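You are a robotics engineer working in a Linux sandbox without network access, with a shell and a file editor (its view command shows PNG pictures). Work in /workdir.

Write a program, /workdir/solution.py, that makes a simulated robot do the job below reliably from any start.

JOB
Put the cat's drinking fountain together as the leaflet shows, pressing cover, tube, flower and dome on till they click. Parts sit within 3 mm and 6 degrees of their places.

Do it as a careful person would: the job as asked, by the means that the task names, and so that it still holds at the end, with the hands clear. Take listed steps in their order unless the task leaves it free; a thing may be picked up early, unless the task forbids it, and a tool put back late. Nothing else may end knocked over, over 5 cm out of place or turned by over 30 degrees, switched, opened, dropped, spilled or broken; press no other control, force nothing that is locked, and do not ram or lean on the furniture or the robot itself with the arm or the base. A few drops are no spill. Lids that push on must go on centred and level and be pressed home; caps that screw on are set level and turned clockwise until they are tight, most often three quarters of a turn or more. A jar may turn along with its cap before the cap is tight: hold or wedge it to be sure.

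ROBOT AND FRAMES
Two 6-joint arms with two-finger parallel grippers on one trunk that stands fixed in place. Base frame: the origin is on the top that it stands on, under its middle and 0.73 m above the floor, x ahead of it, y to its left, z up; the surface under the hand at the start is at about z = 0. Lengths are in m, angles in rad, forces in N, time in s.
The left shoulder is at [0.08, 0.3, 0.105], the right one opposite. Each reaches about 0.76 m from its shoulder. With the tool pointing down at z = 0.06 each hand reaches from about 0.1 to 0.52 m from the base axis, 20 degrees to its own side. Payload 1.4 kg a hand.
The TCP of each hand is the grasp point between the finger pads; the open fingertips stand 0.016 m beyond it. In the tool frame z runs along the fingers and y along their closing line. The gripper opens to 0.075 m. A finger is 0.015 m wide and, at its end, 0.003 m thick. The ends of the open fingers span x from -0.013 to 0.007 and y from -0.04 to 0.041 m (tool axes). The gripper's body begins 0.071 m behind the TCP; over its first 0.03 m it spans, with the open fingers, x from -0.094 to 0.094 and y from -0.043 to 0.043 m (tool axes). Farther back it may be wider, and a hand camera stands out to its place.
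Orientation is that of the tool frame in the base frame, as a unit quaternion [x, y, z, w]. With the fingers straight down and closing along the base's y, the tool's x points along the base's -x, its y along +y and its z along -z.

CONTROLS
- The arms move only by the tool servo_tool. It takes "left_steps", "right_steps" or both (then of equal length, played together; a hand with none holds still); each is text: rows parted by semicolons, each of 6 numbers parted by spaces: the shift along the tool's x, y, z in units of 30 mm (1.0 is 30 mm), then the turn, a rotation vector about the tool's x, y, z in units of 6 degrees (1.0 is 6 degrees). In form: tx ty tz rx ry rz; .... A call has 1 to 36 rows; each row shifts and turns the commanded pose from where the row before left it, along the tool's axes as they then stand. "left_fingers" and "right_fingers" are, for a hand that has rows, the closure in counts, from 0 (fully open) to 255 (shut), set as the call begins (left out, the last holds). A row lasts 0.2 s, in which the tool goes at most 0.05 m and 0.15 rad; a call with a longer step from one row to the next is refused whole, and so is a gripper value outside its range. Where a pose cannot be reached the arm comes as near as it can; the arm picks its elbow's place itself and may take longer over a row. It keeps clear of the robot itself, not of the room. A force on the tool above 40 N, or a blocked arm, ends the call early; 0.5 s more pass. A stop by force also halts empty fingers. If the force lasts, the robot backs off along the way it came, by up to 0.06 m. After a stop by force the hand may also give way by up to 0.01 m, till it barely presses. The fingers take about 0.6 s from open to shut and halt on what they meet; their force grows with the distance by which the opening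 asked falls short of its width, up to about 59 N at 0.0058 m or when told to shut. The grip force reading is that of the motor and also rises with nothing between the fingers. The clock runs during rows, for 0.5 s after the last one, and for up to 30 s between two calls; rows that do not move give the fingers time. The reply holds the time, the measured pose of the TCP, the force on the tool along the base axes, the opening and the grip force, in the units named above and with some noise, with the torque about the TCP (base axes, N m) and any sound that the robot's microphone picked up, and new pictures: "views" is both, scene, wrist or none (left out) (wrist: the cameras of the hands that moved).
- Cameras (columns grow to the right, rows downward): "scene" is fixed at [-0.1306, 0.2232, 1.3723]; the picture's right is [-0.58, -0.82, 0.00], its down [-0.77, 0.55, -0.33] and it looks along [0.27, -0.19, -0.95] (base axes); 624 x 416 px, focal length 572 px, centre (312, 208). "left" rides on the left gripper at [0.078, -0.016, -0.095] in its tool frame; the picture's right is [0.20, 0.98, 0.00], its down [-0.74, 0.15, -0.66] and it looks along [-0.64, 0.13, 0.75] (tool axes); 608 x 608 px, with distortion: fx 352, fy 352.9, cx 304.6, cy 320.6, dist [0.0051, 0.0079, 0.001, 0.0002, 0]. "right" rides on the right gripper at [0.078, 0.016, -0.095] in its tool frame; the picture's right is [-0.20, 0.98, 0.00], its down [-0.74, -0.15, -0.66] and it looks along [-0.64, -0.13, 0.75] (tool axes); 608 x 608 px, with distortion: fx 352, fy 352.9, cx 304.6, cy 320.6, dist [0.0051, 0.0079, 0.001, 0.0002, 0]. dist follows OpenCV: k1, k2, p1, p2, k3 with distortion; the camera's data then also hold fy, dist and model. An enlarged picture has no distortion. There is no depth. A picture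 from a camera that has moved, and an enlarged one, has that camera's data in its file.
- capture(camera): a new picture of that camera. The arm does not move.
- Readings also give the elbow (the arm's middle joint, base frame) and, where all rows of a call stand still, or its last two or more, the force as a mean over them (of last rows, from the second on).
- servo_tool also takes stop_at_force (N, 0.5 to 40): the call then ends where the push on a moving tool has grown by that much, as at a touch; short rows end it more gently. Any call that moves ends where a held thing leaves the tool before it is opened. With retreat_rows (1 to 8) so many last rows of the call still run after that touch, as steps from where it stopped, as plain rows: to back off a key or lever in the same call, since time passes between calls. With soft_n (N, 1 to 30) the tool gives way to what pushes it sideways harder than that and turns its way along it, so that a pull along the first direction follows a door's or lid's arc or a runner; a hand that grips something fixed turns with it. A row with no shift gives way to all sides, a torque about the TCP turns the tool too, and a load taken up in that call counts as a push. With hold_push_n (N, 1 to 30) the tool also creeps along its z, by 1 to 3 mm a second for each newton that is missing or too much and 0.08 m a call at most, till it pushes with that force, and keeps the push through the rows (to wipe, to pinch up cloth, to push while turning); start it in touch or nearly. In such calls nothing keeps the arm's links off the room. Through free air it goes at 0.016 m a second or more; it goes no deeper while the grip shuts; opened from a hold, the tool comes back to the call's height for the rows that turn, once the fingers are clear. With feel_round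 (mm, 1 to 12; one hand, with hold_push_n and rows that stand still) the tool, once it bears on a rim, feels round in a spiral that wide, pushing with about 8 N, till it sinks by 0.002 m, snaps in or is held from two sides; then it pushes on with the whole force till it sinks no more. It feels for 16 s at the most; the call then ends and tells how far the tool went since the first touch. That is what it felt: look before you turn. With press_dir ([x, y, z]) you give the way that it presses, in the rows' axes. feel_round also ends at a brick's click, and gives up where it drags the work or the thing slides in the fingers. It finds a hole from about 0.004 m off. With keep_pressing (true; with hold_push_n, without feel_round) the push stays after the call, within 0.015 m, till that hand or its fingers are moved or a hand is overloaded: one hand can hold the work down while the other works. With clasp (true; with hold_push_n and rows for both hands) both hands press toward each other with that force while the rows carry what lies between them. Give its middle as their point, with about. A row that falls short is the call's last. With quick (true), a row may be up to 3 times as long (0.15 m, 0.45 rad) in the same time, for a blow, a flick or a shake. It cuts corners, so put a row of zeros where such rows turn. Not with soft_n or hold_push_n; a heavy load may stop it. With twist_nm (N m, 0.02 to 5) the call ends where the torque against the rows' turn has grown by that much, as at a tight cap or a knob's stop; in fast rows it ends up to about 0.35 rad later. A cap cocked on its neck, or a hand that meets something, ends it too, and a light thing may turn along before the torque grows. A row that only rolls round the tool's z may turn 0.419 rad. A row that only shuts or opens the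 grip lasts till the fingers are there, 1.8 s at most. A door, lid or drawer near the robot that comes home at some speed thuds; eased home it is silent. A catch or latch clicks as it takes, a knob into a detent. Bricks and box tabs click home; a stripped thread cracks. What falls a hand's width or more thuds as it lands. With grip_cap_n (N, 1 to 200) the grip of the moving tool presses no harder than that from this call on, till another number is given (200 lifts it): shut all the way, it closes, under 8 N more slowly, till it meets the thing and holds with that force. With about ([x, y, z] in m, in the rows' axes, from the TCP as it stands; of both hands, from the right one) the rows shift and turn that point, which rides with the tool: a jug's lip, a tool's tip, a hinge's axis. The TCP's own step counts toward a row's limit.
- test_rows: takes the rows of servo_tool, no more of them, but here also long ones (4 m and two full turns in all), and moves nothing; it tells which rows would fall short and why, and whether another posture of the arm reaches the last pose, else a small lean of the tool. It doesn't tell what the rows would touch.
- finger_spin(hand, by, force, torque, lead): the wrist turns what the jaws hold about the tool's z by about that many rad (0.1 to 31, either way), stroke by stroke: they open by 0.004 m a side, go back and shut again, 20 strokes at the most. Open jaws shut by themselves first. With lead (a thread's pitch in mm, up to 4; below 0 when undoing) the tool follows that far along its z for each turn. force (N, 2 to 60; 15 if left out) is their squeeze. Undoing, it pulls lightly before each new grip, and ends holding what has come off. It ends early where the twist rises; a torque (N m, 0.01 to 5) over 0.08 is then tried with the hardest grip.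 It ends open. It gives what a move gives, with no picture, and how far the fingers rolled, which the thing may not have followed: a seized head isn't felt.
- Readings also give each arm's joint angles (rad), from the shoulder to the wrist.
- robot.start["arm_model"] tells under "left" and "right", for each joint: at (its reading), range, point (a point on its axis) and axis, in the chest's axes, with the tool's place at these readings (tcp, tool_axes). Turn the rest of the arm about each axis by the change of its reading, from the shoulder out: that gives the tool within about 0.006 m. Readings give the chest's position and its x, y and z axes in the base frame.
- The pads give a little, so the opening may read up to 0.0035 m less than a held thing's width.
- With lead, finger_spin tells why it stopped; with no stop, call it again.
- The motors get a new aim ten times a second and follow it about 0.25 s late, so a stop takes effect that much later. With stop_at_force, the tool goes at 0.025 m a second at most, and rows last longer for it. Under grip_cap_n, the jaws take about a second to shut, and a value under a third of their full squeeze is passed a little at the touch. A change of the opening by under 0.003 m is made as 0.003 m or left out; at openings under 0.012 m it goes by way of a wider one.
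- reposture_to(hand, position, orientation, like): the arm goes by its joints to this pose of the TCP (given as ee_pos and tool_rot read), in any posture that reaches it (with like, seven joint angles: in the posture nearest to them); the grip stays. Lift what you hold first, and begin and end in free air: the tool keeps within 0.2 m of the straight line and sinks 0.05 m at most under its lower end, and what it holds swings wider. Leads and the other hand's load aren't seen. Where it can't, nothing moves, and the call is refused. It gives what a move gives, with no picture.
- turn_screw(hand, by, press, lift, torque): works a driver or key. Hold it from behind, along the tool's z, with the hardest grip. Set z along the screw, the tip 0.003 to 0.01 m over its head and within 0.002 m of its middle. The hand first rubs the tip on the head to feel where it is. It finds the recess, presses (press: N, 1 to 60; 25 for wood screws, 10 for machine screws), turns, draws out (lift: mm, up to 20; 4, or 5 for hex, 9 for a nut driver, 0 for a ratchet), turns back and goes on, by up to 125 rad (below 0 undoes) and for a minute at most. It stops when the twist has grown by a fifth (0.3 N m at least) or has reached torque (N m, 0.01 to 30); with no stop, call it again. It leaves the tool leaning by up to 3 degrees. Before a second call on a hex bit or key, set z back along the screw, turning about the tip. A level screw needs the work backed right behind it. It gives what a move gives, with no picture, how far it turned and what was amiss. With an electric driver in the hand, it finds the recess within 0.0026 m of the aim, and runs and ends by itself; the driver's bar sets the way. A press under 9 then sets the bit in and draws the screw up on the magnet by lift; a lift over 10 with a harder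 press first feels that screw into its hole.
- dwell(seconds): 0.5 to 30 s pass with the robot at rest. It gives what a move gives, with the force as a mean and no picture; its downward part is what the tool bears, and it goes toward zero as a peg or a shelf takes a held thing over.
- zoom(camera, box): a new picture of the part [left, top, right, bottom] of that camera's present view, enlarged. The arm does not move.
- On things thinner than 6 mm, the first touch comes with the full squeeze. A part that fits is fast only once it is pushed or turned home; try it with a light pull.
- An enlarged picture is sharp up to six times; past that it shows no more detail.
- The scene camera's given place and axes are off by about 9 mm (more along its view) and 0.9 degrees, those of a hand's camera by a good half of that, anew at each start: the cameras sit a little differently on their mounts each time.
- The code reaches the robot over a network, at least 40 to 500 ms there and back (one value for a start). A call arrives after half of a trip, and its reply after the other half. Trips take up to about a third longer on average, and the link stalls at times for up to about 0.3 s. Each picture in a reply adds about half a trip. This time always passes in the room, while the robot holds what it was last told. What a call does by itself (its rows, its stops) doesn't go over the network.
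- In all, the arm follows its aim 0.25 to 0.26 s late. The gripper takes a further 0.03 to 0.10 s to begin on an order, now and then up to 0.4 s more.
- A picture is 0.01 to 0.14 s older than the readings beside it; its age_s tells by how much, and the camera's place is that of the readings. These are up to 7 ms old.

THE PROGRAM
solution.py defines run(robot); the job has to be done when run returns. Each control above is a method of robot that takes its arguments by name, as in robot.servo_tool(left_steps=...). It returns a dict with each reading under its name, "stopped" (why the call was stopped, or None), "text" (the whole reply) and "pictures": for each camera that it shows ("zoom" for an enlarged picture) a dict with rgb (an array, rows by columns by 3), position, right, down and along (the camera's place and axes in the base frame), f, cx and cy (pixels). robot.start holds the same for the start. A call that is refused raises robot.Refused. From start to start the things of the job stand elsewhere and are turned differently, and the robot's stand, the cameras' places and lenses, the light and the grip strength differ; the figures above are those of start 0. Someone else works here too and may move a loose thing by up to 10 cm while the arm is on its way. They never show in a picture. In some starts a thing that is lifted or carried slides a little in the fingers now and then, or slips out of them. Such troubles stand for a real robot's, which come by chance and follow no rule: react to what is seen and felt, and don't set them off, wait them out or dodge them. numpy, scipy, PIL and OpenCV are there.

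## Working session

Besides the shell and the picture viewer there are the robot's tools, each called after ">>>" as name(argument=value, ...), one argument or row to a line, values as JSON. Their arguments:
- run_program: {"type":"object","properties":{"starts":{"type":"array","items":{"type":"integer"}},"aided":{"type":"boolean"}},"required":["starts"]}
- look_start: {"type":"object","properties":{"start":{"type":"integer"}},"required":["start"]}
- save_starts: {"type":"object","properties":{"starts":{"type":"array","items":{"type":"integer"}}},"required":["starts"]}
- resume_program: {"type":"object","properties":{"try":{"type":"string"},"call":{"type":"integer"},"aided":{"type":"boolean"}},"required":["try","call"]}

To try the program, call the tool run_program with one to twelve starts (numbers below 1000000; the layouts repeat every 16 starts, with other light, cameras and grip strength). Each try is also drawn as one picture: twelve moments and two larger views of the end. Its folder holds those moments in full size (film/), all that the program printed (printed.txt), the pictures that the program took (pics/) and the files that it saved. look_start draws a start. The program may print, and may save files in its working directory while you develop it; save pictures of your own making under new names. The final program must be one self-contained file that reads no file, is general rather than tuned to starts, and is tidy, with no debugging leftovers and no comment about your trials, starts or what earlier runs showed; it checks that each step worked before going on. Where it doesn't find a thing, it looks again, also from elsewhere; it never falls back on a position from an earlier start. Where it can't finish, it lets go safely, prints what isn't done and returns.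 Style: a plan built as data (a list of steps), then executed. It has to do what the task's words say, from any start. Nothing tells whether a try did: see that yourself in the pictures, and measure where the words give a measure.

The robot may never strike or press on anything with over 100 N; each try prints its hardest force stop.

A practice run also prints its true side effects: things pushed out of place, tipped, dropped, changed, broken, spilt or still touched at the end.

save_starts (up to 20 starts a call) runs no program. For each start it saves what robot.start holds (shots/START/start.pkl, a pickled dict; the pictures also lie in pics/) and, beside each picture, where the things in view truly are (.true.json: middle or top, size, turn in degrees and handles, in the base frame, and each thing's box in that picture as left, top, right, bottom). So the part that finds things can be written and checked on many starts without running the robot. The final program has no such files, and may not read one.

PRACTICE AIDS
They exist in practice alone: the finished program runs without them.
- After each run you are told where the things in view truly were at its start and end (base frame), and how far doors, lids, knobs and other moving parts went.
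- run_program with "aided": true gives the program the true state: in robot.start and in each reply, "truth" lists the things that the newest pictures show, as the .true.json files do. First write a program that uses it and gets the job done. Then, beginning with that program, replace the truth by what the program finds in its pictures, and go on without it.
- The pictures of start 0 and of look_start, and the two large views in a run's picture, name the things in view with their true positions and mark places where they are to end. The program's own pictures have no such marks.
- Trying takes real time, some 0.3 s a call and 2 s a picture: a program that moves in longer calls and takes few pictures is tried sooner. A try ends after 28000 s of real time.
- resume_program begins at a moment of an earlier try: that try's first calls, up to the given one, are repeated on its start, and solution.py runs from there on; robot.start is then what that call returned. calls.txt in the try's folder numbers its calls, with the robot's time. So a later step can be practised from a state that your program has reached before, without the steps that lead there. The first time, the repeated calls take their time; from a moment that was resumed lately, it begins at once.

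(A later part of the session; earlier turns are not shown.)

```bash
cd /workdir; cat src/25_fit.py src/30_arm.py
```

```text
@dataclass
class Fit:
    pose: np.ndarray
    support: float          # the share of the expected edges that the pictures show
    count: int              # how many edge points were expected in view
    doubt: np.ndarray       # covariance of the pose


def doubt_of(shift, tilt, spin=0.0, axes=np.eye(3), pivot=(0, 0, 0)):
    """The covariance of a pose: it may shift along the room's axes, and tilt and spin about
    its own, round a point of its own."""
    spreads = np.r_[np.broadcast_to(shift, 3), np.broadcast_to(tilt, 2), spin] + 2e-5
    effect = np.eye(6)
    effect[:3, 3:], effect[3:, 3:] = np.cross(axes @ pivot, axes.T).T, axes
    return effect @ np.diag(spreads ** 2) @ effect.T


def doubt_along(axes, shifts, turns, lever=(0, 0, 0)):
    """The covariance of a pose that may shift along the given axes, and turn about them round
    a point at the end of the lever."""
    effect = np.kron(np.eye(2), axes)
    effect[:3, 3:] = np.cross(lever, axes.T).T
    return effect @ np.diag(np.r_[shifts, turns] ** 2) @ effect.T


def root(matrix):
    """The symmetric square root of a covariance or of its inverse."""
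    values, vectors = np.linalg.eigh(matrix)
    return vectors * np.sqrt(np.maximum(values, 0)) @ vectors.T


def grain(view, pose):
    """How many pixels a model's edge may be off: one, or more where the picture is very fine."""
    return max(1.0, 0.13 * MM * view.f / np.linalg.norm(pose[:3, 3] - view.eye))


def edge_terms(view, points, tangents, pose):
    """Offsets and distances of model edges from the picture's, in grains; their slopes by the
    pose; and how much each point counts, which is less where its edge is seen end on."""
    placed, tangents = carry(pose, points), tangents @ pose[:3, :3].T
    offsets, distance, slope = (term / grain(view, pose) for term in view.match(placed, tangents))
    counts = 1 - np.sum(tangents * unit(placed - view.eye), 1) ** 2
    return offsets, distance, np.c_[slope, np.cross(placed - pose[:3, 3], slope)], counts


def refine(views, shape, pose, prior, doubt, others=(), reach=5.0):
    """Pulls the model's edges onto the nearest edges of the pictures."""
    belief = np.linalg.inv(doubt)
    for k, width in enumerate(np.r_[np.geomspace(reach, 1.5, 7), 1.5, 1.5]):
        if k % 4 == 0:
            edges = [view.visible_edges(shape, pose, others) for view in views]
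            if sum(len(points) for points, _ in edges) < 12:
                return Fit(pose, 0.0, 0, doubt)
        terms = [edge_terms(view, *seen, pose) for view, seen in zip(views, edges) if len(seen[0])]
        offsets, distance, slope, counts = map(np.concatenate, zip(*terms))
        weights = counts * np.maximum(1 - (distance / width) ** 2, 0) ** 2
        weights *= min(1, 60 / (weights.sum() + 1)) / (0.3 * width) ** 2
        knowledge = belief + slope.T @ (slope * weights[:, None])
        pull = slope.T @ (weights * offsets) + belief @ between(pose, prior)
        pose = nudged(pose, np.linalg.solve(knowledge, pull))
    support = np.sum(counts * np.exp(-0.5 * distance ** 2)) / (counts.sum() + 5)
    return Fit(pose, float(support), counts.sum(), np.linalg.inv(knowledge))


def search(view, shape, prior, doubt, others=(), keep=4, draws=1200):
    """Likely poses within the doubt round the prior, found by a swarm of trial poses."""
    random = np.random.default_rng(0)
    points, tangents = view.visible_edges(shape, prior, others)
    if len(points) < 12:
        return []
    _, _, slope, counts = edge_terms(view, points, tangents, prior)
    chosen = np.argsort(random.exponential(size=len(counts)) / (counts + 1e-6))[:130]
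    points, tangents, slope = points[chosen], tangents[chosen], slope[chosen]
    sensitivity, belief = slope.T @ slope / len(points), np.linalg.inv(doubt)
    normals = view.edge_normals(carry(prior, points), tangents @ prior[:3, :3].T)
    bins = np.round(np.arctan2(normals[:, 1], normals[:, 0]) / np.pi * View.BINS).astype(int) % View.BINS
    arms, pixel = points @ prior[:3, :3].T, grain(view, prior)
    steps = random.standard_normal((draws, 6)) @ root(doubt)
    widest = np.clip(np.sqrt(np.trace(sensitivity @ doubt)) / 3, 2.5, 14)
    for width in np.geomspace(widest, 1.8, 5):
        turns = Rotation.from_rotvec(steps[:, 3:]).as_matrix()
        pixels = view.project(arms @ turns.transpose(0, 2, 1) + (prior[:3, 3] + steps[:, :3])[:, None])
        columns, rows = np.moveaxis(np.clip(pixels + 0.5, 0, view.size - 1).astype(int), -1, 0)
        scores = np.mean(np.exp(-0.5 * (view.gaps[bins, rows, columns] / (4 * width * pixel)) ** 2), 1)
        scores -= 0.004 * np.sum(steps @ belief * steps, 1)
        best = steps[np.argsort(-scores)[:draws // 12]]
        jitter = root(np.linalg.inv(sensitivity / (0.4 * width) ** 2 + 4 * belief))
        steps = np.repeat(best, 12, 0)
        steps = np.vstack([best, steps + random.standard_normal(steps.shape) @ jitter])
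    found = []
    for step in best:
        if all((step - other) @ sensitivity @ (step - other) > 2.5 ** 2 for other in found):
            found.append(step)
    return [nudged(prior, step) for step in found[:keep]]


def locate(views, shape, prior, doubt, others=(), keep=4):
    """The best fit of a shape within the doubt round the prior; the first view leads."""
    starts = search(views[0], shape, prior, doubt, others, keep) or [prior]
    fits = [refine(views, shape, start, prior, doubt, others) for start in starts]
    belief = np.linalg.inv(doubt)

    def merit(fit):
        step = between(prior, fit.pose)
        return fit.support - 0.004 * step @ belief @ step
    return max(fits, key=merit)


def fuse(prior, doubt, fits):
    """The pose that agrees best with several independent fits."""
    weights = [np.linalg.inv(fit.doubt) for fit in fits]
    knowledge = np.linalg.inv(doubt) + sum(weights)
    pull = sum((weight @ between(prior, fit.pose) for weight, fit in zip(weights, fits)), np.zeros(6))
    return nudged(prior, np.linalg.solve(knowledge, pull)), np.linalg.inv(knowledge)


# ---------------------------------------------------------------- the arms

class Mishap(Exception):
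    """Something did not go as it should; the step may be tried again."""


class NoWay(Mishap):
    """A move was not begun, as the arm cannot get there."""


class Linkage:
    """The geometry of one arm; works on many postures at once."""

    def __init__(self, rest, limits, points, axes, tool):
        self.rest, self.limits, self.points, self.axes, self.tool = rest, limits, points, axes, tool
        self.crosses = np.cross(np.eye(3), axes[:, None])

    def bent(self, errors):
        """The same arm with offsets on its six joints, a lean of its base (two angles) and a
        shift of the tool in the posture of rest."""
        lean = frame(rotation=turn([*errors[6:8], 0]))
        lean[:3, 3] = self.tool[:3, 3] - carry(lean, self.pose(self.rest + errors[:6])[:3, 3])
        lean[:3, 3] += errors[8:11]
        return Linkage(self.rest - errors[:6], self.limits, carry(lean, self.points),
                       self.axes @ lean[:3, :3].T, lean @ self.tool)

    def chain(self, postures):
        """The tool's poses, and a point and the direction of each joint's axis."""
        turned = (postures - self.rest)[..., None, None]
        moves = np.zeros((*postures.shape, 4, 4)) + np.eye(4)
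        moves[..., :3, :3] += (np.sin(turned) * self.crosses
                               + (1 - np.cos(turned)) * (self.crosses @ self.crosses))
        moves[..., :3, 3] = self.points - (moves[..., :3, :3] @ self.points[..., None])[..., 0]
        for joint in range(1, 6):
            moves[..., joint, :, :] = moves[..., joint - 1, :, :] @ moves[..., joint, :, :]
        points = (moves[..., :3, :3] @ self.points[..., None])[..., 0] + moves[..., :3, 3]
        axes = (moves[..., :3, :3] @ self.axes[..., None])[..., 0]
        return moves[..., 5, :, :] @ self.tool, points, axes

    def pose(self, postures):
        if len(postures) > 4000:
            return np.vstack([self.pose(batch) for batch in np.array_split(postures, 100)])
        return self.chain(postures)[0]

    def solve(self, goals, seeds=None):
        """Postures for the given tool poses, and for each whether it is in reach."""
        goals = np.reshape(goals, (-1, 4, 4))
        postures = self.guess(goals) if seeds is None else np.zeros((len(goals), 6)) + seeds
        low, high = self.limits[:, 0] + JOINT_MARGIN, self.limits[:, 1] - JOINT_MARGIN
        weights = np.array([1, 1, 1, 0.2, 0.2, 0.2])
        todo = np.arange(len(goals))
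        for _ in range(25):
            tools, points, axes = self.chain(postures[todo])
            turns = turn_vector(goals[todo, :3, :3] @ tools[:, :3, :3].transpose(0, 2, 1))
            errors = np.c_[goals[todo, :3, 3] - tools[:, :3, 3], turns] * weights
            slopes = np.dstack([np.cross(axes, tools[:, None, :3, 3] - points), axes]) * weights
            steps = np.linalg.solve(slopes @ slopes.transpose(0, 2, 1) + 2e-5 * np.eye(6),
                                    slopes @ errors[..., None])[..., 0]
            postures[todo] += steps / np.maximum(1, np.abs(steps).max(1, keepdims=True) / 0.5)
            todo = todo[np.linalg.norm(errors, axis=1) > 5e-5]
            if not len(todo):
                break
        reached = np.all((postures > low) & (postures < high), 1)
        reached[todo] = False
        return postures, reached

    def guess(self, goals):
        """Postures that face the goals, with the wrist rolled about right."""
        wrist = carry(inverse(self.tool), self.points[4] + self.axes[4]
                      * ((self.points[5] - self.points[4]) @ self.axes[4]))
        outward = (goals[:, :3, :3] @ wrist + goals[:, :3, 3] - self.points[0]) * [1, 1, 0]
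        left = np.cross(Z, outward)
        roll = np.arctan2(-np.sum(goals[:, :3, 0] * left, 1), np.sum(goals[:, :3, 1] * left, 1))
        postures = np.tile(self.rest, (len(goals), 1))
        postures[:, 0] = np.arctan2(outward[:, 1], outward[:, 0]) * np.sign(self.axes[0, 2])
        postures[:, 5] = roll * np.sign(self.axes[5, 2])
        return postures


JOINT_MARGIN = 0.03
FRICTION = np.array([5, 10, 7, 6, 6, 7]) * 1e-3     # how far each joint trails its command
STIFFNESS = np.array([80, 80, 80, 10, 10, 10])      # N m per rad
SHOULDER = np.eye(6)[1]
SHAKE = 0.016 * (-0.75) ** np.arange(7)             # a dying wiggle that frees the joints
FULL_GAP = 0.075
ARM_RADIUS = 0.045

# One finger, in tool axes, with y counted outward from its gripping face.
FINGER_TIP = [(7, 0, 16), (-5, 0, 16), (7, 3, 14), (-5, 3, 14),
              (7, 0, -13), (7, 8, -13), (-30, 0, -13), (-30, 6, -13)]
FINGER_ROOT = [(7, 0, -13), (7, 8, -13), (-30, 0, -13), (-30, 6, -13),
               (7, 0, -71), (7, 28, -60), (-90, 0, -66), (-90, 10, -66), (-90, 10, -71)]
FINGER_OUTLINE = [[(7.05, 3.12, 13.1), (7.02, 7.39, -10.8)], [(7.27, 8.48, -14.8), (7.26, 22, -47)],
                  [(5, 0, 15), (-4, 0, 14.9)], [(-8.19, -0.48, 10.15), (-51.54, 2.36, -37.4)]]
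PALM = box((-94, 8), (-48, 48), (-105, -69))
WRIST = box((-82, -6), (-38, 38), (-215, -105))
CAMERA = box((8, 100), (-40, 40), (-125, -71))


def both_fingers(points, gap):
    return [(np.array(points) + [0, gap / 2 / MM, 0]) * [1, side, 1] for side in (-1, 1)]


@lru_cache(None)
def hand_blocks(gap_mm):
    fingers = [Block(corners) for piece in (FINGER_TIP, FINGER_ROOT)
               for corners in both_fingers(piece, gap_mm * MM)]
    return [*fingers, PALM, WRIST, CAMERA]


@lru_cache(None)
def hand_skin(gap_mm):
    return np.vstack([block.skin((3 if k < 2 else 8) * MM)
                      for k, block in enumerate(hand_blocks(gap_mm))])


class Arm:
    """One arm with its gripper and camera. Poses are true ones, as far as they are known."""

    def __init__(self, robot, name):
        self.robot, self.name = robot, name
        model = robot.start["arm_model"][name]
        self.joints = np.linalg.norm(model["axis"], axis=1) > 0.5
        rest, limits, points, axes = (np.array(model[key])[self.joints]
                                      for key in ("at", "range", "point", "axis"))
        chest = np.array(robot.start["chest position"])
        tool = frame(model["tcp"] + chest, upright(np.transpose(model["tool_axes"])))
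        self.told = self.true = Linkage(rest, limits, points + chest, unit(axes), tool)
        self.side = np.sign(points[0, 1])
        self.mount_error = self.finger_mount = np.eye(4)
        self.held = self.hold = self.grip = None    # the thing in the fingers, how, and at what pose
        self.read(robot.start)
        self.lens = robot.start["pictures"][name]
        self.mount = inverse(self.reading) @ camera_pose(self.lens)
        self.other = None
        self.clicked = False                # whether a click has been heard in this arm's moves
        self.failures = []                  # postures from which a grasp went wrong
        self.aim = self.reading             # where the present command would bring the reading

    def read(self, reply):
        value = lambda key: np.array(reply[f"{self.name}_{key}"])
        self.reading = frame(value("ee_pos"), Rotation.from_quat(value("tool_rot")).as_matrix())
        self.posture = value("joint angles")[self.joints]
        self.gap = float(value("finger_gap"))
        self.force = value("contact_force")

    def corrected(self, posture, reading, linkage=None):
        return (linkage or self.true).pose(posture) @ inverse(self.told.pose(posture)) @ reading

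    @property
    def tool(self):
        return self.corrected(self.posture, self.reading)

    @property
    def blocks(self):
        return hand_blocks(round(self.gap / MM))

    def bad_luck(self, postures):
        """For each posture, about how many grasps have failed from there."""
        return sum(1.5 * np.exp(-np.sum((postures - failure) ** 2, 1) / 0.1) for failure in self.failures)

    def posture_at(self, heading, radius, height, pitch, roll):
        """The posture that holds the tool so, seen from the arm's base; angles in degrees,
        counted toward the other arm."""
        facing = turn(-self.side * heading * DEG * Z)
        rotation = facing @ turn(-pitch * DEG * Y) @ turn(-self.side * roll * DEG * Z) @ turn(np.pi * Y)
        position = self.told.points[0] * [1, 1, 0] + facing @ [radius, 0, height]
        postures, reached = self.told.solve(frame(position, rotation))
        return postures[0] if reached[0] else None

    def rows(self, postures, pace):
        """The rows that lead from the present aim through the postures, and the pose after each."""
        rows, poses, here = [], [], self.aim
        for pose in self.told.pose(np.array(postures)):
            step = between(here, pose)
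            count = int(max(np.linalg.norm(step[:3]), np.linalg.norm(step[3:]) / 3.5) / pace) + 1
            for _ in range(count):
                rows.append((step.reshape(2, 3) / count @ here[:3, :3] / [[0.03], [6 * DEG]]).ravel())
                here = nudged(here, step / count)
                poses.append(here)
        return rows, poses

    def steps(self, rows):
        text = "; ".join(" ".join(f"{value:.4f}" for value in row) for row in rows)
        return {f"{self.name}_steps": text}

    def send(self, rows, **options):
        try:
            reply = self.robot.servo_tool(**self.steps(rows), **options)
        except self.robot.Refused as refusal:
            raise Mishap(f"a move of the {self.name} arm was refused ({refusal})") from None
        self.clicked |= "snap" in str(reply.get("heard"))
        for arm in self, self.other:
            arm.read(reply)
        for arm in self, self.other:
            if arm.held and arm.gap < min(arm.hold.width / 2, arm.hold.width - 3) * MM:
                raise arm.slipped()
        return reply

    def slipped(self):
        """Notes that the held thing is gone; gives the mishap to be raised."""
        self.aim, thing = self.reading, self.let_go()
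        thing.lose()
        return Mishap(f"the {thing.kind} has slipped out of the fingers")

    def let_go(self):
        """Notes that the held thing now stands by itself."""
        thing, self.held = self.held, None
        thing.pose = self.tool @ self.grip
        return thing

    def test(self, postures):
        """Asks the robot whether it could go through the postures."""
        rows = self.rows(postures, 0.2)[0]
        if len(rows) > 36 or "every row" not in self.robot.test_rows(**self.steps(rows))["text"]:
            raise NoWay(f"the {self.name} arm cannot go that way")

    def follow(self, postures):
        """Moves through the postures."""
        rows, poses = self.rows(postures, 0.04)
        for first in range(0, len(rows), 36):
            reply = self.send(rows[first:first + 36])
            self.aim = poses[first:first + 36][-1]
            short = np.linalg.norm(between(self.aim, self.reading)[:3]) > 0.025
            if short or reply["stopped"] or "out of reach" in reply["text"]:
                self.aim = self.reading
            if short or reply["stopped"]:
                raise Mishap(f"the {self.name} arm's move ended early ({reply['stopped']})")

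    def line(self, goal, start=None):
        """Postures along the straight line to a tool pose."""
        start = self.tool if start is None else start
        step = between(start, goal)
        count = int(max(np.linalg.norm(step[:3]) / 0.012, np.linalg.norm(step[3:]) / 0.08)) + 1
        poses = [nudged(start, step * (k + 1) / count) for k in range(count)]
        postures, reached = self.true.solve(poses, self.posture)
        if not reached[-1]:
            raise Mishap(f"the {self.name} arm cannot reach where it should go")
        return postures

    def glide(self, goal):
        """A short straight move, with the command leading each joint by its friction."""
        postures = self.line(goal)
        lead = FRICTION * np.tanh((postures - self.posture) / 0.004)
        self.follow([*(postures + lead), postures[-1] + lead[-1]])

    def settle(self, goal, within=1.0 * MM, spot=np.eye(4)):
        """Brings the tool to rest at a pose in free air nearby; what counts is a spot of it."""
        for _ in range(6):
            postures = self.line(goal)
            self.follow([*postures, *(postures[-1] + SHAKE[:, None]), postures[-1]])
            miss = between(self.tool @ spot, goal @ spot)
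            self.aim = blend(self.aim, self.reading, 0.8)
            if np.linalg.norm(miss * [1, 1, 0.25, 0.03, 0.03, 0.02]) < within:
                return

    def reach(self, goal, within=1.0 * MM):
        """Glides to a pose close to things, and makes up for what it is left short."""
        self.glide(goal)
        for _ in range(3):
            miss = between(self.tool, goal)
            if np.linalg.norm(miss[:3]) < within:
                return
            self.nudge(miss * 0.8)

    def nudge(self, step):
        """Moves the command by a step, without regard to where the tool is."""
        self.urge(self.told.solve(nudged(self.aim, step), self.posture)[0][0])

    @property
    def command(self):
        return self.told.solve(self.aim, self.posture)[0][0]

    def urge(self, posture):
        """Gently moves the command to a posture, whether or not the arm is free to follow."""
        rows, poses = self.rows([*sweep(self.command, posture, 0.005)[-30:], posture], 0.01)
        self.aim = poses[-1]
        reply = self.send(rows)
        if reply["stopped"] or "out of reach" in reply["text"]:
            self.aim = self.reading
            raise Mishap(f"the {self.name} arm's push ended early ({reply['stopped']})")

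    def levers(self, point):
        """How far a point that rides with the tool sinks for each joint's turn."""
        _, points, axes = self.true.chain(self.posture)
        return np.cross(axes, point - points) @ -Z

    def bear(self, tool, point, force):
        """Holds the tool at a pose while it presses straight down, through a point."""
        self.urge(self.true.solve(tool, self.posture)[0][0] + force * self.levers(point) / STIFFNESS)

    def unload(self):
        """Eases a downward push off without lifting anything."""
        for _ in range(12):
            self.aim = self.reading
            if self.force[2] < 4:
                break
            self.nudge(np.r_[0, 0, max(4, 1.3 * (self.force[2] - 4)) * MM, 0, 0, 0])

    def set_fingers(self, gap, squeeze=200):
        closure = int(np.clip(255 * (1 - gap / FULL_GAP), 0, 255))
        return self.send(np.zeros((4 if gap else 7, 6)), grip_cap_n=squeeze,
                         **{f"{self.name}_fingers": closure})

    def camera(self, tool):
        """The hand's camera, if the tool stood at this pose."""
        camera = Camera(self.lens)
        camera.pose = tool @ self.mount_error @ self.mount
        camera.blockers = [(block, tool) for block in self.blocks[:5]] + self.other.bodies()
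        return camera

    def bodies(self):
        """The hand and what it holds, as they stand."""
        tool = self.tool
        load = [(self.held.shape, tool @ self.grip)] if self.held else []
        return [(block, tool) for block in self.blocks] + load

    def bones(self, postures):
        """Points along the middle of the upper arm and the forearm."""
        joints = self.true.chain(postures)[1]
        shares = np.linspace(0, 1, 9)[:, None]
        return np.concatenate([joints[..., k, None, :] * (1 - shares) + joints[..., k + 1, None, :] * shares
                               for k in (1, 2)] + [joints[..., 4:5, :]], -2)

    def cloud(self):
        """Points all over the arm and what it holds."""
        ball = unit(np.random.default_rng(0).standard_normal((60, 3))) * ARM_RADIUS
        load = [carry(self.grip, self.held.shape.skin)] if self.held else []
        return np.vstack([carry(self.tool, np.vstack([hand_skin(round(self.gap / MM)), *load])),
                          (self.bones(self.posture)[:, None] + ball).reshape(-1, 3)])

    @cached_property
    def lookouts(self):
        """A large stock of postures in which the camera looks down at the table."""
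        low, high = self.told.limits.T + [[0.08], [-0.08]]
        low, high = np.maximum(low, [-2.2, -1.1, 0.3, 0, 1, -2]), np.minimum(high, [2.2, 1.6, 2.6, 2, 2.1, 2])
        postures = np.random.default_rng(0).uniform(low, high, (150000, 6))
        tools = self.told.pose(postures)
        radius = np.linalg.norm(tools[:, :2, 3] - self.told.points[0, :2], axis=1)
        useful = ((tools[:, 2, 3] > 0.07) & (tools[:, 2, 3] < 0.3) & (tools[:, 2, 2] < -0.55)
                  & (radius > 0.17) & (radius < 0.48) & (tools[:, 0, 3] > 0.02)
                  & (tools[:, 0, 3] < 0.44) & (np.abs(tools[:, 1, 3]) < 0.38))
        return postures[useful]

    def look(self, points=None):
        """A picture: the whole view, or enlarged to show the given points of the room."""
        if points is None:
            return self.view_of(self.robot.capture(camera=self.name)["pictures"][self.name])
        camera = self.camera(self.tool)
        pixels, size = camera.project(points), camera.size
        low, high = np.clip(pixels.min(0), 0, size), np.clip(pixels.max(0), 0, size)
        side = int(np.clip((high - low).max() + 16, size.min() / 5, size.min()))
        corner = np.clip((low + high - side) / 2, 0, size - side).astype(int)
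        reply = self.robot.zoom(camera=self.name, box=[*corner.tolist(), *(corner + side).tolist()])
        return self.view_of(reply["pictures"]["zoom"])

    def view_of(self, picture):
        view = View(picture)
        view.arm, view.posture, view.reading, view.blocks = self, self.posture, self.reading, self.blocks
        view.mount = inverse(self.reading) @ camera_pose(picture)
        view.strangers = self.other.bodies()
        self.place_view(view)
        return view

    def place_view(self, view):
        tool = self.corrected(view.posture, view.reading)
        view.pose = tool @ self.mount_error @ view.mount
        view.blockers = [(block, tool) for block in view.blocks[:5]] + view.strangers

    def measure_mount(self):
        """Finds how the camera sits on the hand from where its own open fingers show."""
        outline = Shape(marks=[line for piece in FINGER_OUTLINE for line in both_fingers(piece, self.gap)],
                        fold=1)
        views = [self.look(), self.look(carry(self.tool, outline.corners))]
        for view in views:
            view.blockers = []
        doubt = doubt_of(4 * MM, 0.4 * DEG, 0.4 * DEG)
        fit = locate(views, outline, self.tool, doubt)
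        self.mount_error = self.finger_mount = inverse(fit.pose) @ self.tool @ self.mount_error
        return fit.support


def upright(matrix):
    return Rotation.from_matrix(matrix).as_matrix()


def camera_pose(picture):
    return frame(picture["position"], upright(np.c_[picture["right"], picture["down"], picture["along"]]))
```

```bash
cd /workdir; cat src/40_find.py src/45_room.py src/50_space.py
```

```text
# ---------------------------------------------------------------- finding things

class TopView:
    """The pictures merged into one map of logarithmic colour at a given height."""
    CELL = 2 * MM
    LOW, HIGH = np.array([-0.06, -0.5]), np.array([0.64, 0.5])

    def __init__(self, views, level):
        self.level = level
        xs, ys = (np.arange(low, high, self.CELL) for low, high in zip(self.LOW, self.HIGH))
        points = np.stack(np.meshgrid(xs, ys, [level], indexing="ij"), -1).reshape(-1, 3)
        total, weight = np.zeros((len(points), 3)), np.zeros(len(points))
        self.best = np.zeros(len(points), int)
        best_weight = np.zeros(len(points))
        for index, view in enumerate(views):
            pixels = view.project(points)
            near = np.flatnonzero(view.contains(pixels))
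            rays = view.eye - points[near]
            quality = (rays[:, 2] / np.sum(rays ** 2, 1) ** 1.25) ** 5 * sample(view.free, pixels[near])
            near, quality = near[quality > 0], quality[quality > 0]
            colour = np.log(sample(cv2.blur(view.rgb, (2, 2)), pixels[near]) + 6.0)
            shared = weight[near] > 0.05 * quality
            if shared.sum() > 200:
                known = total[near[shared]] / weight[near[shared], None]
                good = np.minimum(quality, weight[near])[shared]
                colour += np.median((known - colour[shared])[good > np.median(good)], 0)
            total[near] += colour * quality[:, None]
            weight[near] += quality
            self.best[near[quality > best_weight[near]]] = index
            best_weight[near] = np.maximum(best_weight[near], quality)
        self.seen = (weight > 0).reshape(len(xs), len(ys))
        self.colour = (total / np.maximum(weight, 1e-30)[:, None]).reshape(len(xs), len(ys), 3)

    def oddness(self, radius):
        """How much each cell stands out, leaving aside shadows and lines along the table."""
        length, odd = int(2.5 * radius / self.CELL) * 2 + 1, []
        for size in (length, 1, 1), (1, length, 1):
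            apart = self.colour - median_filter(self.colour, size)
            shade = np.minimum(apart.mean(2, keepdims=True), 0)
            odd.append(np.linalg.norm(apart - 0.6 * shade, axis=2))
        return np.minimum(np.minimum(*odd), 0.5)

    def candidates(self, kind, taken, count):
        """The most likely places of a thing, away from the cells marked as taken: for each
        its score and, for every way that the thing can lie, its best pose there."""
        def total(image, mask):
            return cv2.filter2D(image, -1, mask, borderType=cv2.BORDER_CONSTANT)

        seen = self.seen * (1 - cv2.dilate(taken, np.ones((7, 7))))
        tint = LOOKS[kind].tint
        feature = (self.colour @ tint if tint else self.oddness(SHAPES[kind].radius)).astype(np.float32) * seen
        scores, (leans, poses, masks) = [], footprints(kind)
        for pair in masks:
            cover = [total(seen, mask) + 1e-3 for mask in pair]
            means = [total(feature, mask) / share for mask, share in zip(pair, cover)]
            spread = sum(total(feature ** 2, mask) / share - mean ** 2
                         for mask, share, mean in zip(pair, cover, means))
            score = (means[0] - means[1]) / (np.sqrt(np.maximum(spread, 0) + 0.03) if tint else 0.12)
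            scores.append(score * np.minimum(1, cover[0] ** 2 * 1.4) * np.minimum(1, cover[1] * 1.6))
        scores = np.array(scores)
        score = scores.max(0)
        peaks = np.argwhere((score == cv2.dilate(score, np.ones((9, 9)))) & (score > 0.25))
        found = []
        for i, j in peaks[np.argsort(-score[tuple(peaks.T)])[:count]]:
            place = [*(self.LOW + np.array([i, j]) * self.CELL), 0]
            best = [np.argmax(scores[:, i, j] + 99 * (leans == lean)) for lean in LOOKS[kind].leans]
            found.append((score[i, j], [shifted(poses[k], place) for k in best]))
        return found

    def covered(self, points, large):
        """The cells of the map that lie under the given points or off the table."""
        cells = np.zeros(self.seen.shape, np.float32)
        places = np.round((points[:, :2] - self.LOW) / self.CELL).astype(int)
        cells[tuple(np.clip(places, 0, np.array(cells.shape) - 1).T)] = 1
        cells[:25], cells[:, :30], cells[:, -12:] = 1, 1, 1
        cells[-(20 if large else 65):] = 1
        return cv2.morphologyEx(cells, cv2.MORPH_CLOSE, np.ones((5, 5)))


@dataclass
class Looks:
    tint: tuple             # the mix of logarithmic red, green and blue in which it stands out
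    leans: tuple = (0,)     # the angles from upright at which it can rest, the likeliest first


BRIGHT, DARK = (0, 0, 1), (0, -1, 0)
LOOKS = {
    "board": Looks((-1, 0, 1)),
    "basin": Looks((-2.5, 5, -2.5)),
    "plate": Looks(BRIGHT),
    "dish": Looks(BRIGHT),
    "filter": Looks((0, -1.5, 0)),
    "foam ring": Looks((-0.6, -0.6, 1.2), (0, 90)),
    "pump": Looks(DARK, (0, 90, 180)),
    "dome": Looks((0, 1, -1), (0, 180)),
    "flower": Looks((), (0, 180)),
    "tube": Looks(BRIGHT, (90, 0)),
    "cover": Looks((), (0, 90, 180)),
    "impeller": Looks((), (0, 180, 80)),
}


@lru_cache(None)
def footprints(kind):
    """For each way that a thing can lie: its lean, its pose, and masks of its inside and of
    its surroundings."""
    shape, leans, poses, masks = SHAPES[kind], [], [], []
    for lean in LOOKS[kind].leans:
        fold = shape.fold if lean in (0, 180) else 1
        spins = np.arange(0, 360 / fold, 15) if fold and kind not in ("board", "dish") else [0]
        for spin in spins:
            pose = frame(rotation=turn(spin * DEG * Z) @ turn(lean * DEG * Y) @ turn(30 * DEG * Z * (0 < lean < 180)))
            skin = carry(pose, shape.skin)
            pose[:3, 3] = -(skin.min(0) + skin.max(0)) / 2 * [1, 1, 0] - skin.min(0) * Z
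            cells = np.round(carry(pose, shape.skin)[:, :2] / TopView.CELL).astype(int)
            half = np.abs(cells).max(0) + 8
            mask = np.zeros(2 * half + 1, np.uint8)
            mask[tuple((cells + half).T)] = 1
            mask = cv2.morphologyEx(mask, cv2.MORPH_CLOSE, np.ones((3, 3)))
            apart = cv2.distanceTransform(1 - mask, cv2.DIST_L2, 3)
            inner, outer = cv2.erode(mask, np.ones((2, 2))), (apart > 1.5) & (apart < 6)
            leans.append(lean)
            poses.append(pose)
            masks.append([(part / part.sum()).astype(np.float32) for part in (inner, outer)])
    return np.array(leans), poses, masks


def best_views(views, shape, pose, count, others=()):
    """The views that show most of a thing, and from close by."""
    points = carry(pose, shape.corners[::3])
    merits = [np.mean(~view.hidden(points, others)) ** 3 * view.f / np.linalg.norm(view.eye - pose[:3, 3])
              for view in views]
    return [views[k] for k in np.argsort(merits)[::-1][:count] if merits[k] > 0.25 * max(merits) > 0]


def spin_doubt(shape):
    return 0.0 if shape.fold == 0 else 8 * DEG


def fix_spin(view, shape, pose, others=()):
    """The pose turned about its own axis so that its edges suit the picture best."""
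    if shape.fold < 2:
        return pose
    poses = [pose @ frame(rotation=turn(spin * DEG * Z)) for spin in np.arange(0, 360 / shape.fold, 4)]
    edges = [view.visible_edges(shape, option, others) for option in poses]
    return poses[int(np.argmax([np.sum(np.exp(-edge_terms(view, *seen, option)[1] ** 2 / 8))
                                if len(seen[0]) else 0 for seen, option in zip(edges, poses)]))]


def calibrate(arms, sightings):
    """Fits the errors of both arms to what they saw of things that stand level.

    sightings: for each thing its shape, the height that it stands at, and (view, fit) pairs."""
    spreads = np.r_[np.array([0.5, 0.8, 1.4, 3.5, 1.7, 2, 0.3, 1.1]) * DEG,
                    [1.2 * MM] * 3, [1.2 * MM] * 3, [0.2 * DEG] * 3]
    views = list({view for _, _, pairs in sightings for view, _ in pairs})
    starts = [frame([*pairs[0][1].pose[:2, 3], level], swing(pairs[0][1].pose[:3, 2], Z)
                    @ pairs[0][1].pose[:3, :3]) for _, level, pairs in sightings]
    terms = []
    for index, (shape, _, pairs) in enumerate(sightings):
        for view, fit in pairs:
            doubt = fit.doubt + doubt_of(0.7 * MM, 0.2 * DEG, 0.2 * DEG if shape.fold else 10)
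            terms.append((index, view, inverse(view.pose) @ fit.pose,
                          root(np.linalg.inv(doubt))))

    def unpack(values):
        errors = dict(zip(arms, values[:34].reshape(2, -1) * spreads))
        return ({arm: arm.told.bent(errors[arm]) for arm in arms},
                {arm: nudged(arm.finger_mount, errors[arm][11:]) for arm in arms})

    def misfit(values):
        linkages, mounts = unpack(values)
        cameras = {view: view.arm.corrected(view.posture, view.reading, linkages[view.arm])
                   @ mounts[view.arm] @ view.mount for view in views}
        steps = values[34:].reshape(-1, 4) * [30 * MM, 30 * MM, 0.7 * MM, 10 * DEG]
        poses = [nudged(start, np.r_[step[:3], 0, 0, step[3]]) for start, step in zip(starts, steps)]
        return np.concatenate([values] + [weight @ between(cameras[view] @ seen, poses[index])
                                          for index, view, seen, weight in terms])

    result = least_squares(misfit, np.zeros(34 + 4 * len(sightings)), loss="soft_l1", f_scale=2,
                           max_nfev=12)
    for arm, linkage, mount in zip(arms, *(part.values() for part in unpack(result.x))):
        arm.true, arm.mount_error = linkage, mount


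# ---------------------------------------------------------------- what stands where

@dataclass(eq=False)
class Thing:
    kind: str
    pose: np.ndarray = None         # None while it is not known, or the thing is in a hand
    fitted: bool = False            # whether it has been built into the fountain
    last_seen: np.ndarray = None    # where to start looking for it once it is lost

    @property
    def shape(self):
        return SHAPES[self.kind]

    @property
    def middle(self):
        return carry(self.pose, Z * self.shape.height / 2)

    def lose(self):
        self.last_seen, self.pose, self.fitted = self.middle, None, False


BOARD_STUDS = {"holder": (-108 * MM, 60 * MM, BOARD_TOP), "peg": (-108 * MM, -60 * MM, BOARD_TOP)}
ROBOT_FEET = [box((-46, 46), (-46, 46), (0, 15)), box((-50, 38), (-42, 42), (0, 400))] + [
    box(xs, side * np.array(ys), zs) for side in (-1, 1)
    for xs, ys, zs in [((20, 104), (190, 395), (0, 12)), ((15, 100), (260, 340), (0, 120))]]


@lru_cache(None)
def robot_feet():
    return np.vstack([block.skin(5 * MM) for block in ROBOT_FEET])


class Room:
    """All that is known of the things round the robot."""

    def __init__(self):
        self.things = {}
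        for kind in LOOKS:
            for name in ("first filter", "second filter") if kind == "filter" else (kind,):
                self.things[name] = Thing(kind)
        self.board, self.basin = self.things.pop("board"), self.things["basin"]

    def __getitem__(self, name):
        return self.things[name]

    def standing(self, *without):
        return [thing for thing in self.things.values()
                if thing.pose is not None and thing not in without]

    def solids(self, *without):
        studs = BOARD_STUDS.items() if self.board.pose is not None else ()
        return ([(thing.shape, thing.pose) for thing in self.standing(*without)]
                + [(SHAPES[kind], self.board.pose @ frame(place)) for kind, place in studs])

    def cloud(self, *without):
        """Points all over everything that stands in the room."""
        return np.vstack([robot_feet()] + [carry(pose, shape.skin)
                                           for shape, pose in self.solids(*without)])

    def fence(self):
        """Points along the board's edge, and others that keep the hands from the unknown past
        its ends and its far side."""
        if self.board.pose is None:
            return np.zeros((0, 3))
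        ends = np.mgrid[0:0.25:0.01, -0.43:0.44:0.86, 0:0.16:0.01].reshape(3, -1).T
        back = np.mgrid[0.24:0.25:0.1, -0.43:0.43:0.01, 0:0.3:0.01].reshape(3, -1).T
        edge = along(self.board.shape.lines[1], 2)[:, :3] * MM
        return carry(self.board.pose, np.vstack([ends, back, edge]))

    def floor(self, points):
        """The height of the table or the board under each point."""
        if self.board.pose is None:
            return np.full(len(points), BOARD_TOP)
        local = np.abs(carry(inverse(self.board.pose), points)[:, :2])
        return BOARD_TOP * np.all(local < self.board.shape.corners.max(0)[:2], 1)

    def resting(self, shape, pose):
        """The poses in which a thing may rest there: level, or tipped over the board's edge."""
        skin = carry(pose, shape.skin[::7])
        high = self.floor(skin) > 0
        steps = [np.zeros(3)]
        if 0.1 < high.mean() < 0.97:
            axis = unit(np.cross(Z, skin[~high].mean(0) - skin[high].mean(0)))
            steps += [axis * share * min(30 * DEG, BOARD_TOP / shape.radius) for share in (0.5, 0.9)]
        poses, middle = [], frame(skin.mean(0))
        for step in steps:
            tipped = nudged(middle, np.r_[0, 0, 0, step]) @ inverse(middle) @ pose
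            points = carry(tipped, shape.skin[::7])
            poses.append(shifted(tipped, Z * np.max(self.floor(points) - points[:, 2])))
        return poses

    def examine(self, thing, guess, views, shift=6 * MM, tilt=4 * DEG, most=3):
        """Fits a thing near a guessed pose in up to three views; None if none shows the place."""
        shape, others = thing.shape, self.solids(thing)
        chosen = best_views(views, shape, guess, most, others)
        if not chosen:
            return None
        pivot = Z * shape.height * (0.8 if guess[2, 2] > 0.5 else 0.5)
        doubt = doubt_of([shift, shift, 3 * MM], tilt, spin_doubt(shape), guess[:3, :3], pivot)
        spins = np.arange(0, 60, 15) if shape.fold == 6 and most > 1 else [0]
        fits = [max((locate(chosen[:1], shape, guess @ frame(rotation=turn(spin * DEG * Z)), doubt, others)
                     for spin in spins), key=lambda fit: fit.support)]
        if thing.kind == "dish":
            guess = fix_spin(chosen[0], shape, fits[0].pose, others)
            fits = [refine(chosen[:1], shape, guess, guess, doubt, others)]
        for view in chosen[1:]:
            last = fits[-1]
            slack = doubt_of(2.2 * MM, 0.5 * DEG, spin_doubt(shape) / 16, last.pose[:3, :3])
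            fits.append(locate([view], shape, last.pose, last.doubt + slack, others, keep=2))
        weights, supports = [3, 2, 1][:len(fits)], [fit.support for fit in fits]
        support = min(np.average(supports, weights=weights), 0.2 + min(supports[:2]))
        return Fit(fits[-1].pose, support, np.average([fit.count for fit in fits], weights=weights),
                   fits[-1].doubt)

    def best_way(self, thing, guesses, views):
        """Of the guessed ways for a thing to lie at one place, the one that explains most edges."""
        if thing is self.board:
            return self.examine(thing, guesses[0], views, tilt=0.3 * DEG)
        shape, usual = thing.shape, LOOKS[thing.kind].leans[0] * DEG
        tilt = min(5 * DEG, 1.5 * MM / shape.radius)

        def merit(pose, fit):
            if fit is None or abs((fit.pose - pose)[2] @ [0, 0, shape.height / 2, 1]) > 7 * MM:
                return -np.inf
            odds = 1 if abs(angle(fit.pose[:3, 2], Z) - usual) < 40 * DEG else 0.7
            return (fit.support - 0.25) * fit.count * odds

        poses = [pose for guess in guesses for pose in self.resting(shape, guess)]
        if len(poses) > 9:
            poses.sort(key=lambda pose: -merit(pose, self.examine(thing, pose, views, tilt=tilt, most=1)))
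            del poses[4:]
        tried = [(pose, self.examine(thing, pose, views, tilt=tilt)) for pose in poses]
        best = max(tried, key=lambda pair: merit(*pair))
        return best[1] if merit(*best) > -np.inf else None

    def suspects(self, thing, top, views):
        """Fits at the places of the map where a thing may be, the likeliest first."""
        thing.pose, found = None, []
        taken = top.covered(self.cloud(), thing.shape.radius > 0.05)
        for score, guesses in top.candidates(thing.kind, taken, 7):
            fit = self.best_way(thing, guesses, views) or Fit(self.resting(thing.shape, guesses[0])[0], 0.2, 0, None)
            fit.support *= min(1, 0.4 + 4 * fit.count / len(thing.shape.fixed_edges))
            near = thing.last_seen is not None and np.linalg.norm((fit.pose[:3, 3] - thing.last_seen)[:2]) < 0.125
            found.append((fit.support + 0.06 * min(score, 3) + 0.12 * near, fit))
            TRACE.append((thing.kind, guesses[0], score, fit))
            if fit.support > 0.64:
                break
        return [fit for _, fit in sorted(found, key=lambda pair: -pair[0])]

    def find(self, thing, top, views):
        """Looks for a thing on the map; tells whether it was found."""
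        for fit in self.suspects(thing, top, views)[:1]:
            thing.pose = fit.pose if fit.support > 0.38 else None
        return thing.pose is not None

    def sightings(self, thing, views, doubt):
        """A level thing's shape, its height, and its fit in each view that shows enough of it."""
        shape, others, pairs = thing.shape, self.solids(thing), []
        points = carry(thing.pose, shape.fixed_edges[::8, :3] * MM)
        for view in views:
            if np.mean(~view.hidden(points, others)) > (0.12 if thing is self.board else 0.6):
                fit = locate([view], shape, thing.pose, doubt, others, keep=2)
                pairs += [(view, fit)] * (fit.support > 0.5)
        return shape, 0 if thing is self.board else self.floor(thing.pose[None, :3, 3])[0], pairs


TRACE = []


# ---------------------------------------------------------------- keeping clear

def thinned(points, spacing):
    cells = np.round(points / spacing).astype(np.int64) @ [1, 1 << 16, 1 << 32]
    return points[np.unique(cells, return_index=True)[1]]


class Space:
    """The free room for one arm. All measures are clearances, told up to ENOUGH."""
    ENOUGH = 0.025

    def __init__(self, room, arm, without=(), alone=False):
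        self.room, self.arm = room, arm
        clouds = [room.cloud(*without), room.fence()] + ([] if alone else [arm.other.cloud()])
        self.points = thinned(np.vstack(clouds), 2.5 * MM)
        self.tree = cKDTree(self.points)
        self.other_tree = None if alone else cKDTree(clouds[-1])

    def for_hand(self, tool, gap):
        blocks = hand_blocks(round(gap / MM))
        corners = carry(tool, np.vstack([block.hull.points for block in blocks]))
        least = min(np.min(corners[:, 2] - self.room.floor(corners)), self.ENOUGH)
        low, high = corners.min(0) - least, corners.max(0) + least
        near = self.points[self.points[:, 2] > low[2]]
        local = carry(inverse(tool), near[np.all((near > low) & (near < high), 1)])
        return least_distance(blocks, local, least)

    def for_load(self, shape, pose):
        points = carry(pose, shape.skin[::max(1, len(shape.skin) // 700)])
        least = min(np.min(points[:, 2] - self.room.floor(points)), self.ENOUGH)
        return min(least, self.tree.query(points, distance_upper_bound=self.ENOUGH)[0].min())

    def for_posture(self, posture):
        """For the whole arm as it is, with what it holds."""
        arm, tool = self.arm, self.arm.true.pose(posture)
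        least = self.for_hand(tool, arm.gap)
        if arm.held:
            least = min(least, self.for_load(arm.held.shape, tool @ arm.grip))
        if self.other_tree:
            least = min(least, self.other_tree.query(arm.bones(posture))[0].min() - ARM_RADIUS)
        return min(least, self.tree.query(arm.bones(posture)[9:])[0].min() - ARM_RADIUS)

    def route(self, goal):
        """A chain of postures from where the arm is to the goal."""
        ends = np.array([self.arm.posture, goal])
        places = self.arm.true.pose(ends)[:, :3, 3]
        slack = np.array([self.for_posture(end) for end in ends]) - 1.5 * MM

        @lru_cache(None)
        def free(*posture):
            apart = np.linalg.norm(places - self.arm.true.pose(np.array(posture))[:3, 3], axis=1)
            return self.for_posture(np.array(posture)) > min(0.016, *(slack + 0.12 * apart))

        if all(free(*posture) for posture in sweep(*ends)):
            return ends
        nodes = np.vstack([ends, self.raised(ends)])
        costs = np.linalg.norm((nodes[:, None] - nodes) * JOINT_SWEEP, axis=2) + 0.06
        checked = set()
        for _ in range(400):
            lengths, before = dijkstra(costs, indices=1, return_predecessors=True)
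            if np.isinf(lengths[0]):
                break
            chain = [0]
            while chain[-1] != 1:
                chain.append(before[chain[-1]])
            for a, b in zip(chain, chain[1:]):
                if not free(*nodes[b]) and b != 1:
                    costs[b], costs[:, b] = np.inf, np.inf
                    break
                if (a, b) not in checked and not all(free(*q) for q in sweep(nodes[a], nodes[b])):
                    costs[a, b] = costs[b, a] = np.inf
                    break
                checked.add((a, b))
            else:
                return nodes[chain]
        raise NoWay(f"the {self.arm.name} arm finds no free way")

    def raised(self, ends):
        """Postures above the two ends of a route, and between them, with the tool tipped outward."""
        random, linkage = np.random.default_rng(0), self.arm.true
        shares = np.r_[np.zeros(70), np.ones(70), random.random(50)]
        seeds = ends[0] + shares[:, None] * (ends[1] - ends[0])
        goals = []
        for tool in linkage.pose(seeds):
            rise = random.uniform(0.01, 0.16)
            left = unit(np.cross(Z, tool[:3, 3] - linkage.points[0]))
            shift = rise * (Z + 0.25 * random.standard_normal(3))
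            goals.append(nudged(tool, np.r_[shift, -left * random.uniform(0, 4) * rise]))
        postures, reached = linkage.solve(goals, seeds)
        return postures[reached]


JOINT_SWEEP = np.array([0.4, 0.4, 0.35, 0.25, 0.2, 0.1])    # about how far a joint swings the hand


def sweep(start, end, spacing=0.012):
    """Postures along the straight way between two, the last one included."""
    count = int(np.linalg.norm((end - start) * JOINT_SWEEP) / spacing) + 1
    return np.linspace(start, end, count + 1)[1:]


def least_distance(blocks, points, limit):
    """The least distance of any point from any block, told up to the limit."""
    for block in blocks:
        reach = max(limit, 0)
        near = np.all((points > block.hull.min_bound - reach) & (points < block.hull.max_bound + reach), 1)
        limit = block.distance(points[near]).min(initial=limit)
    return limit
```

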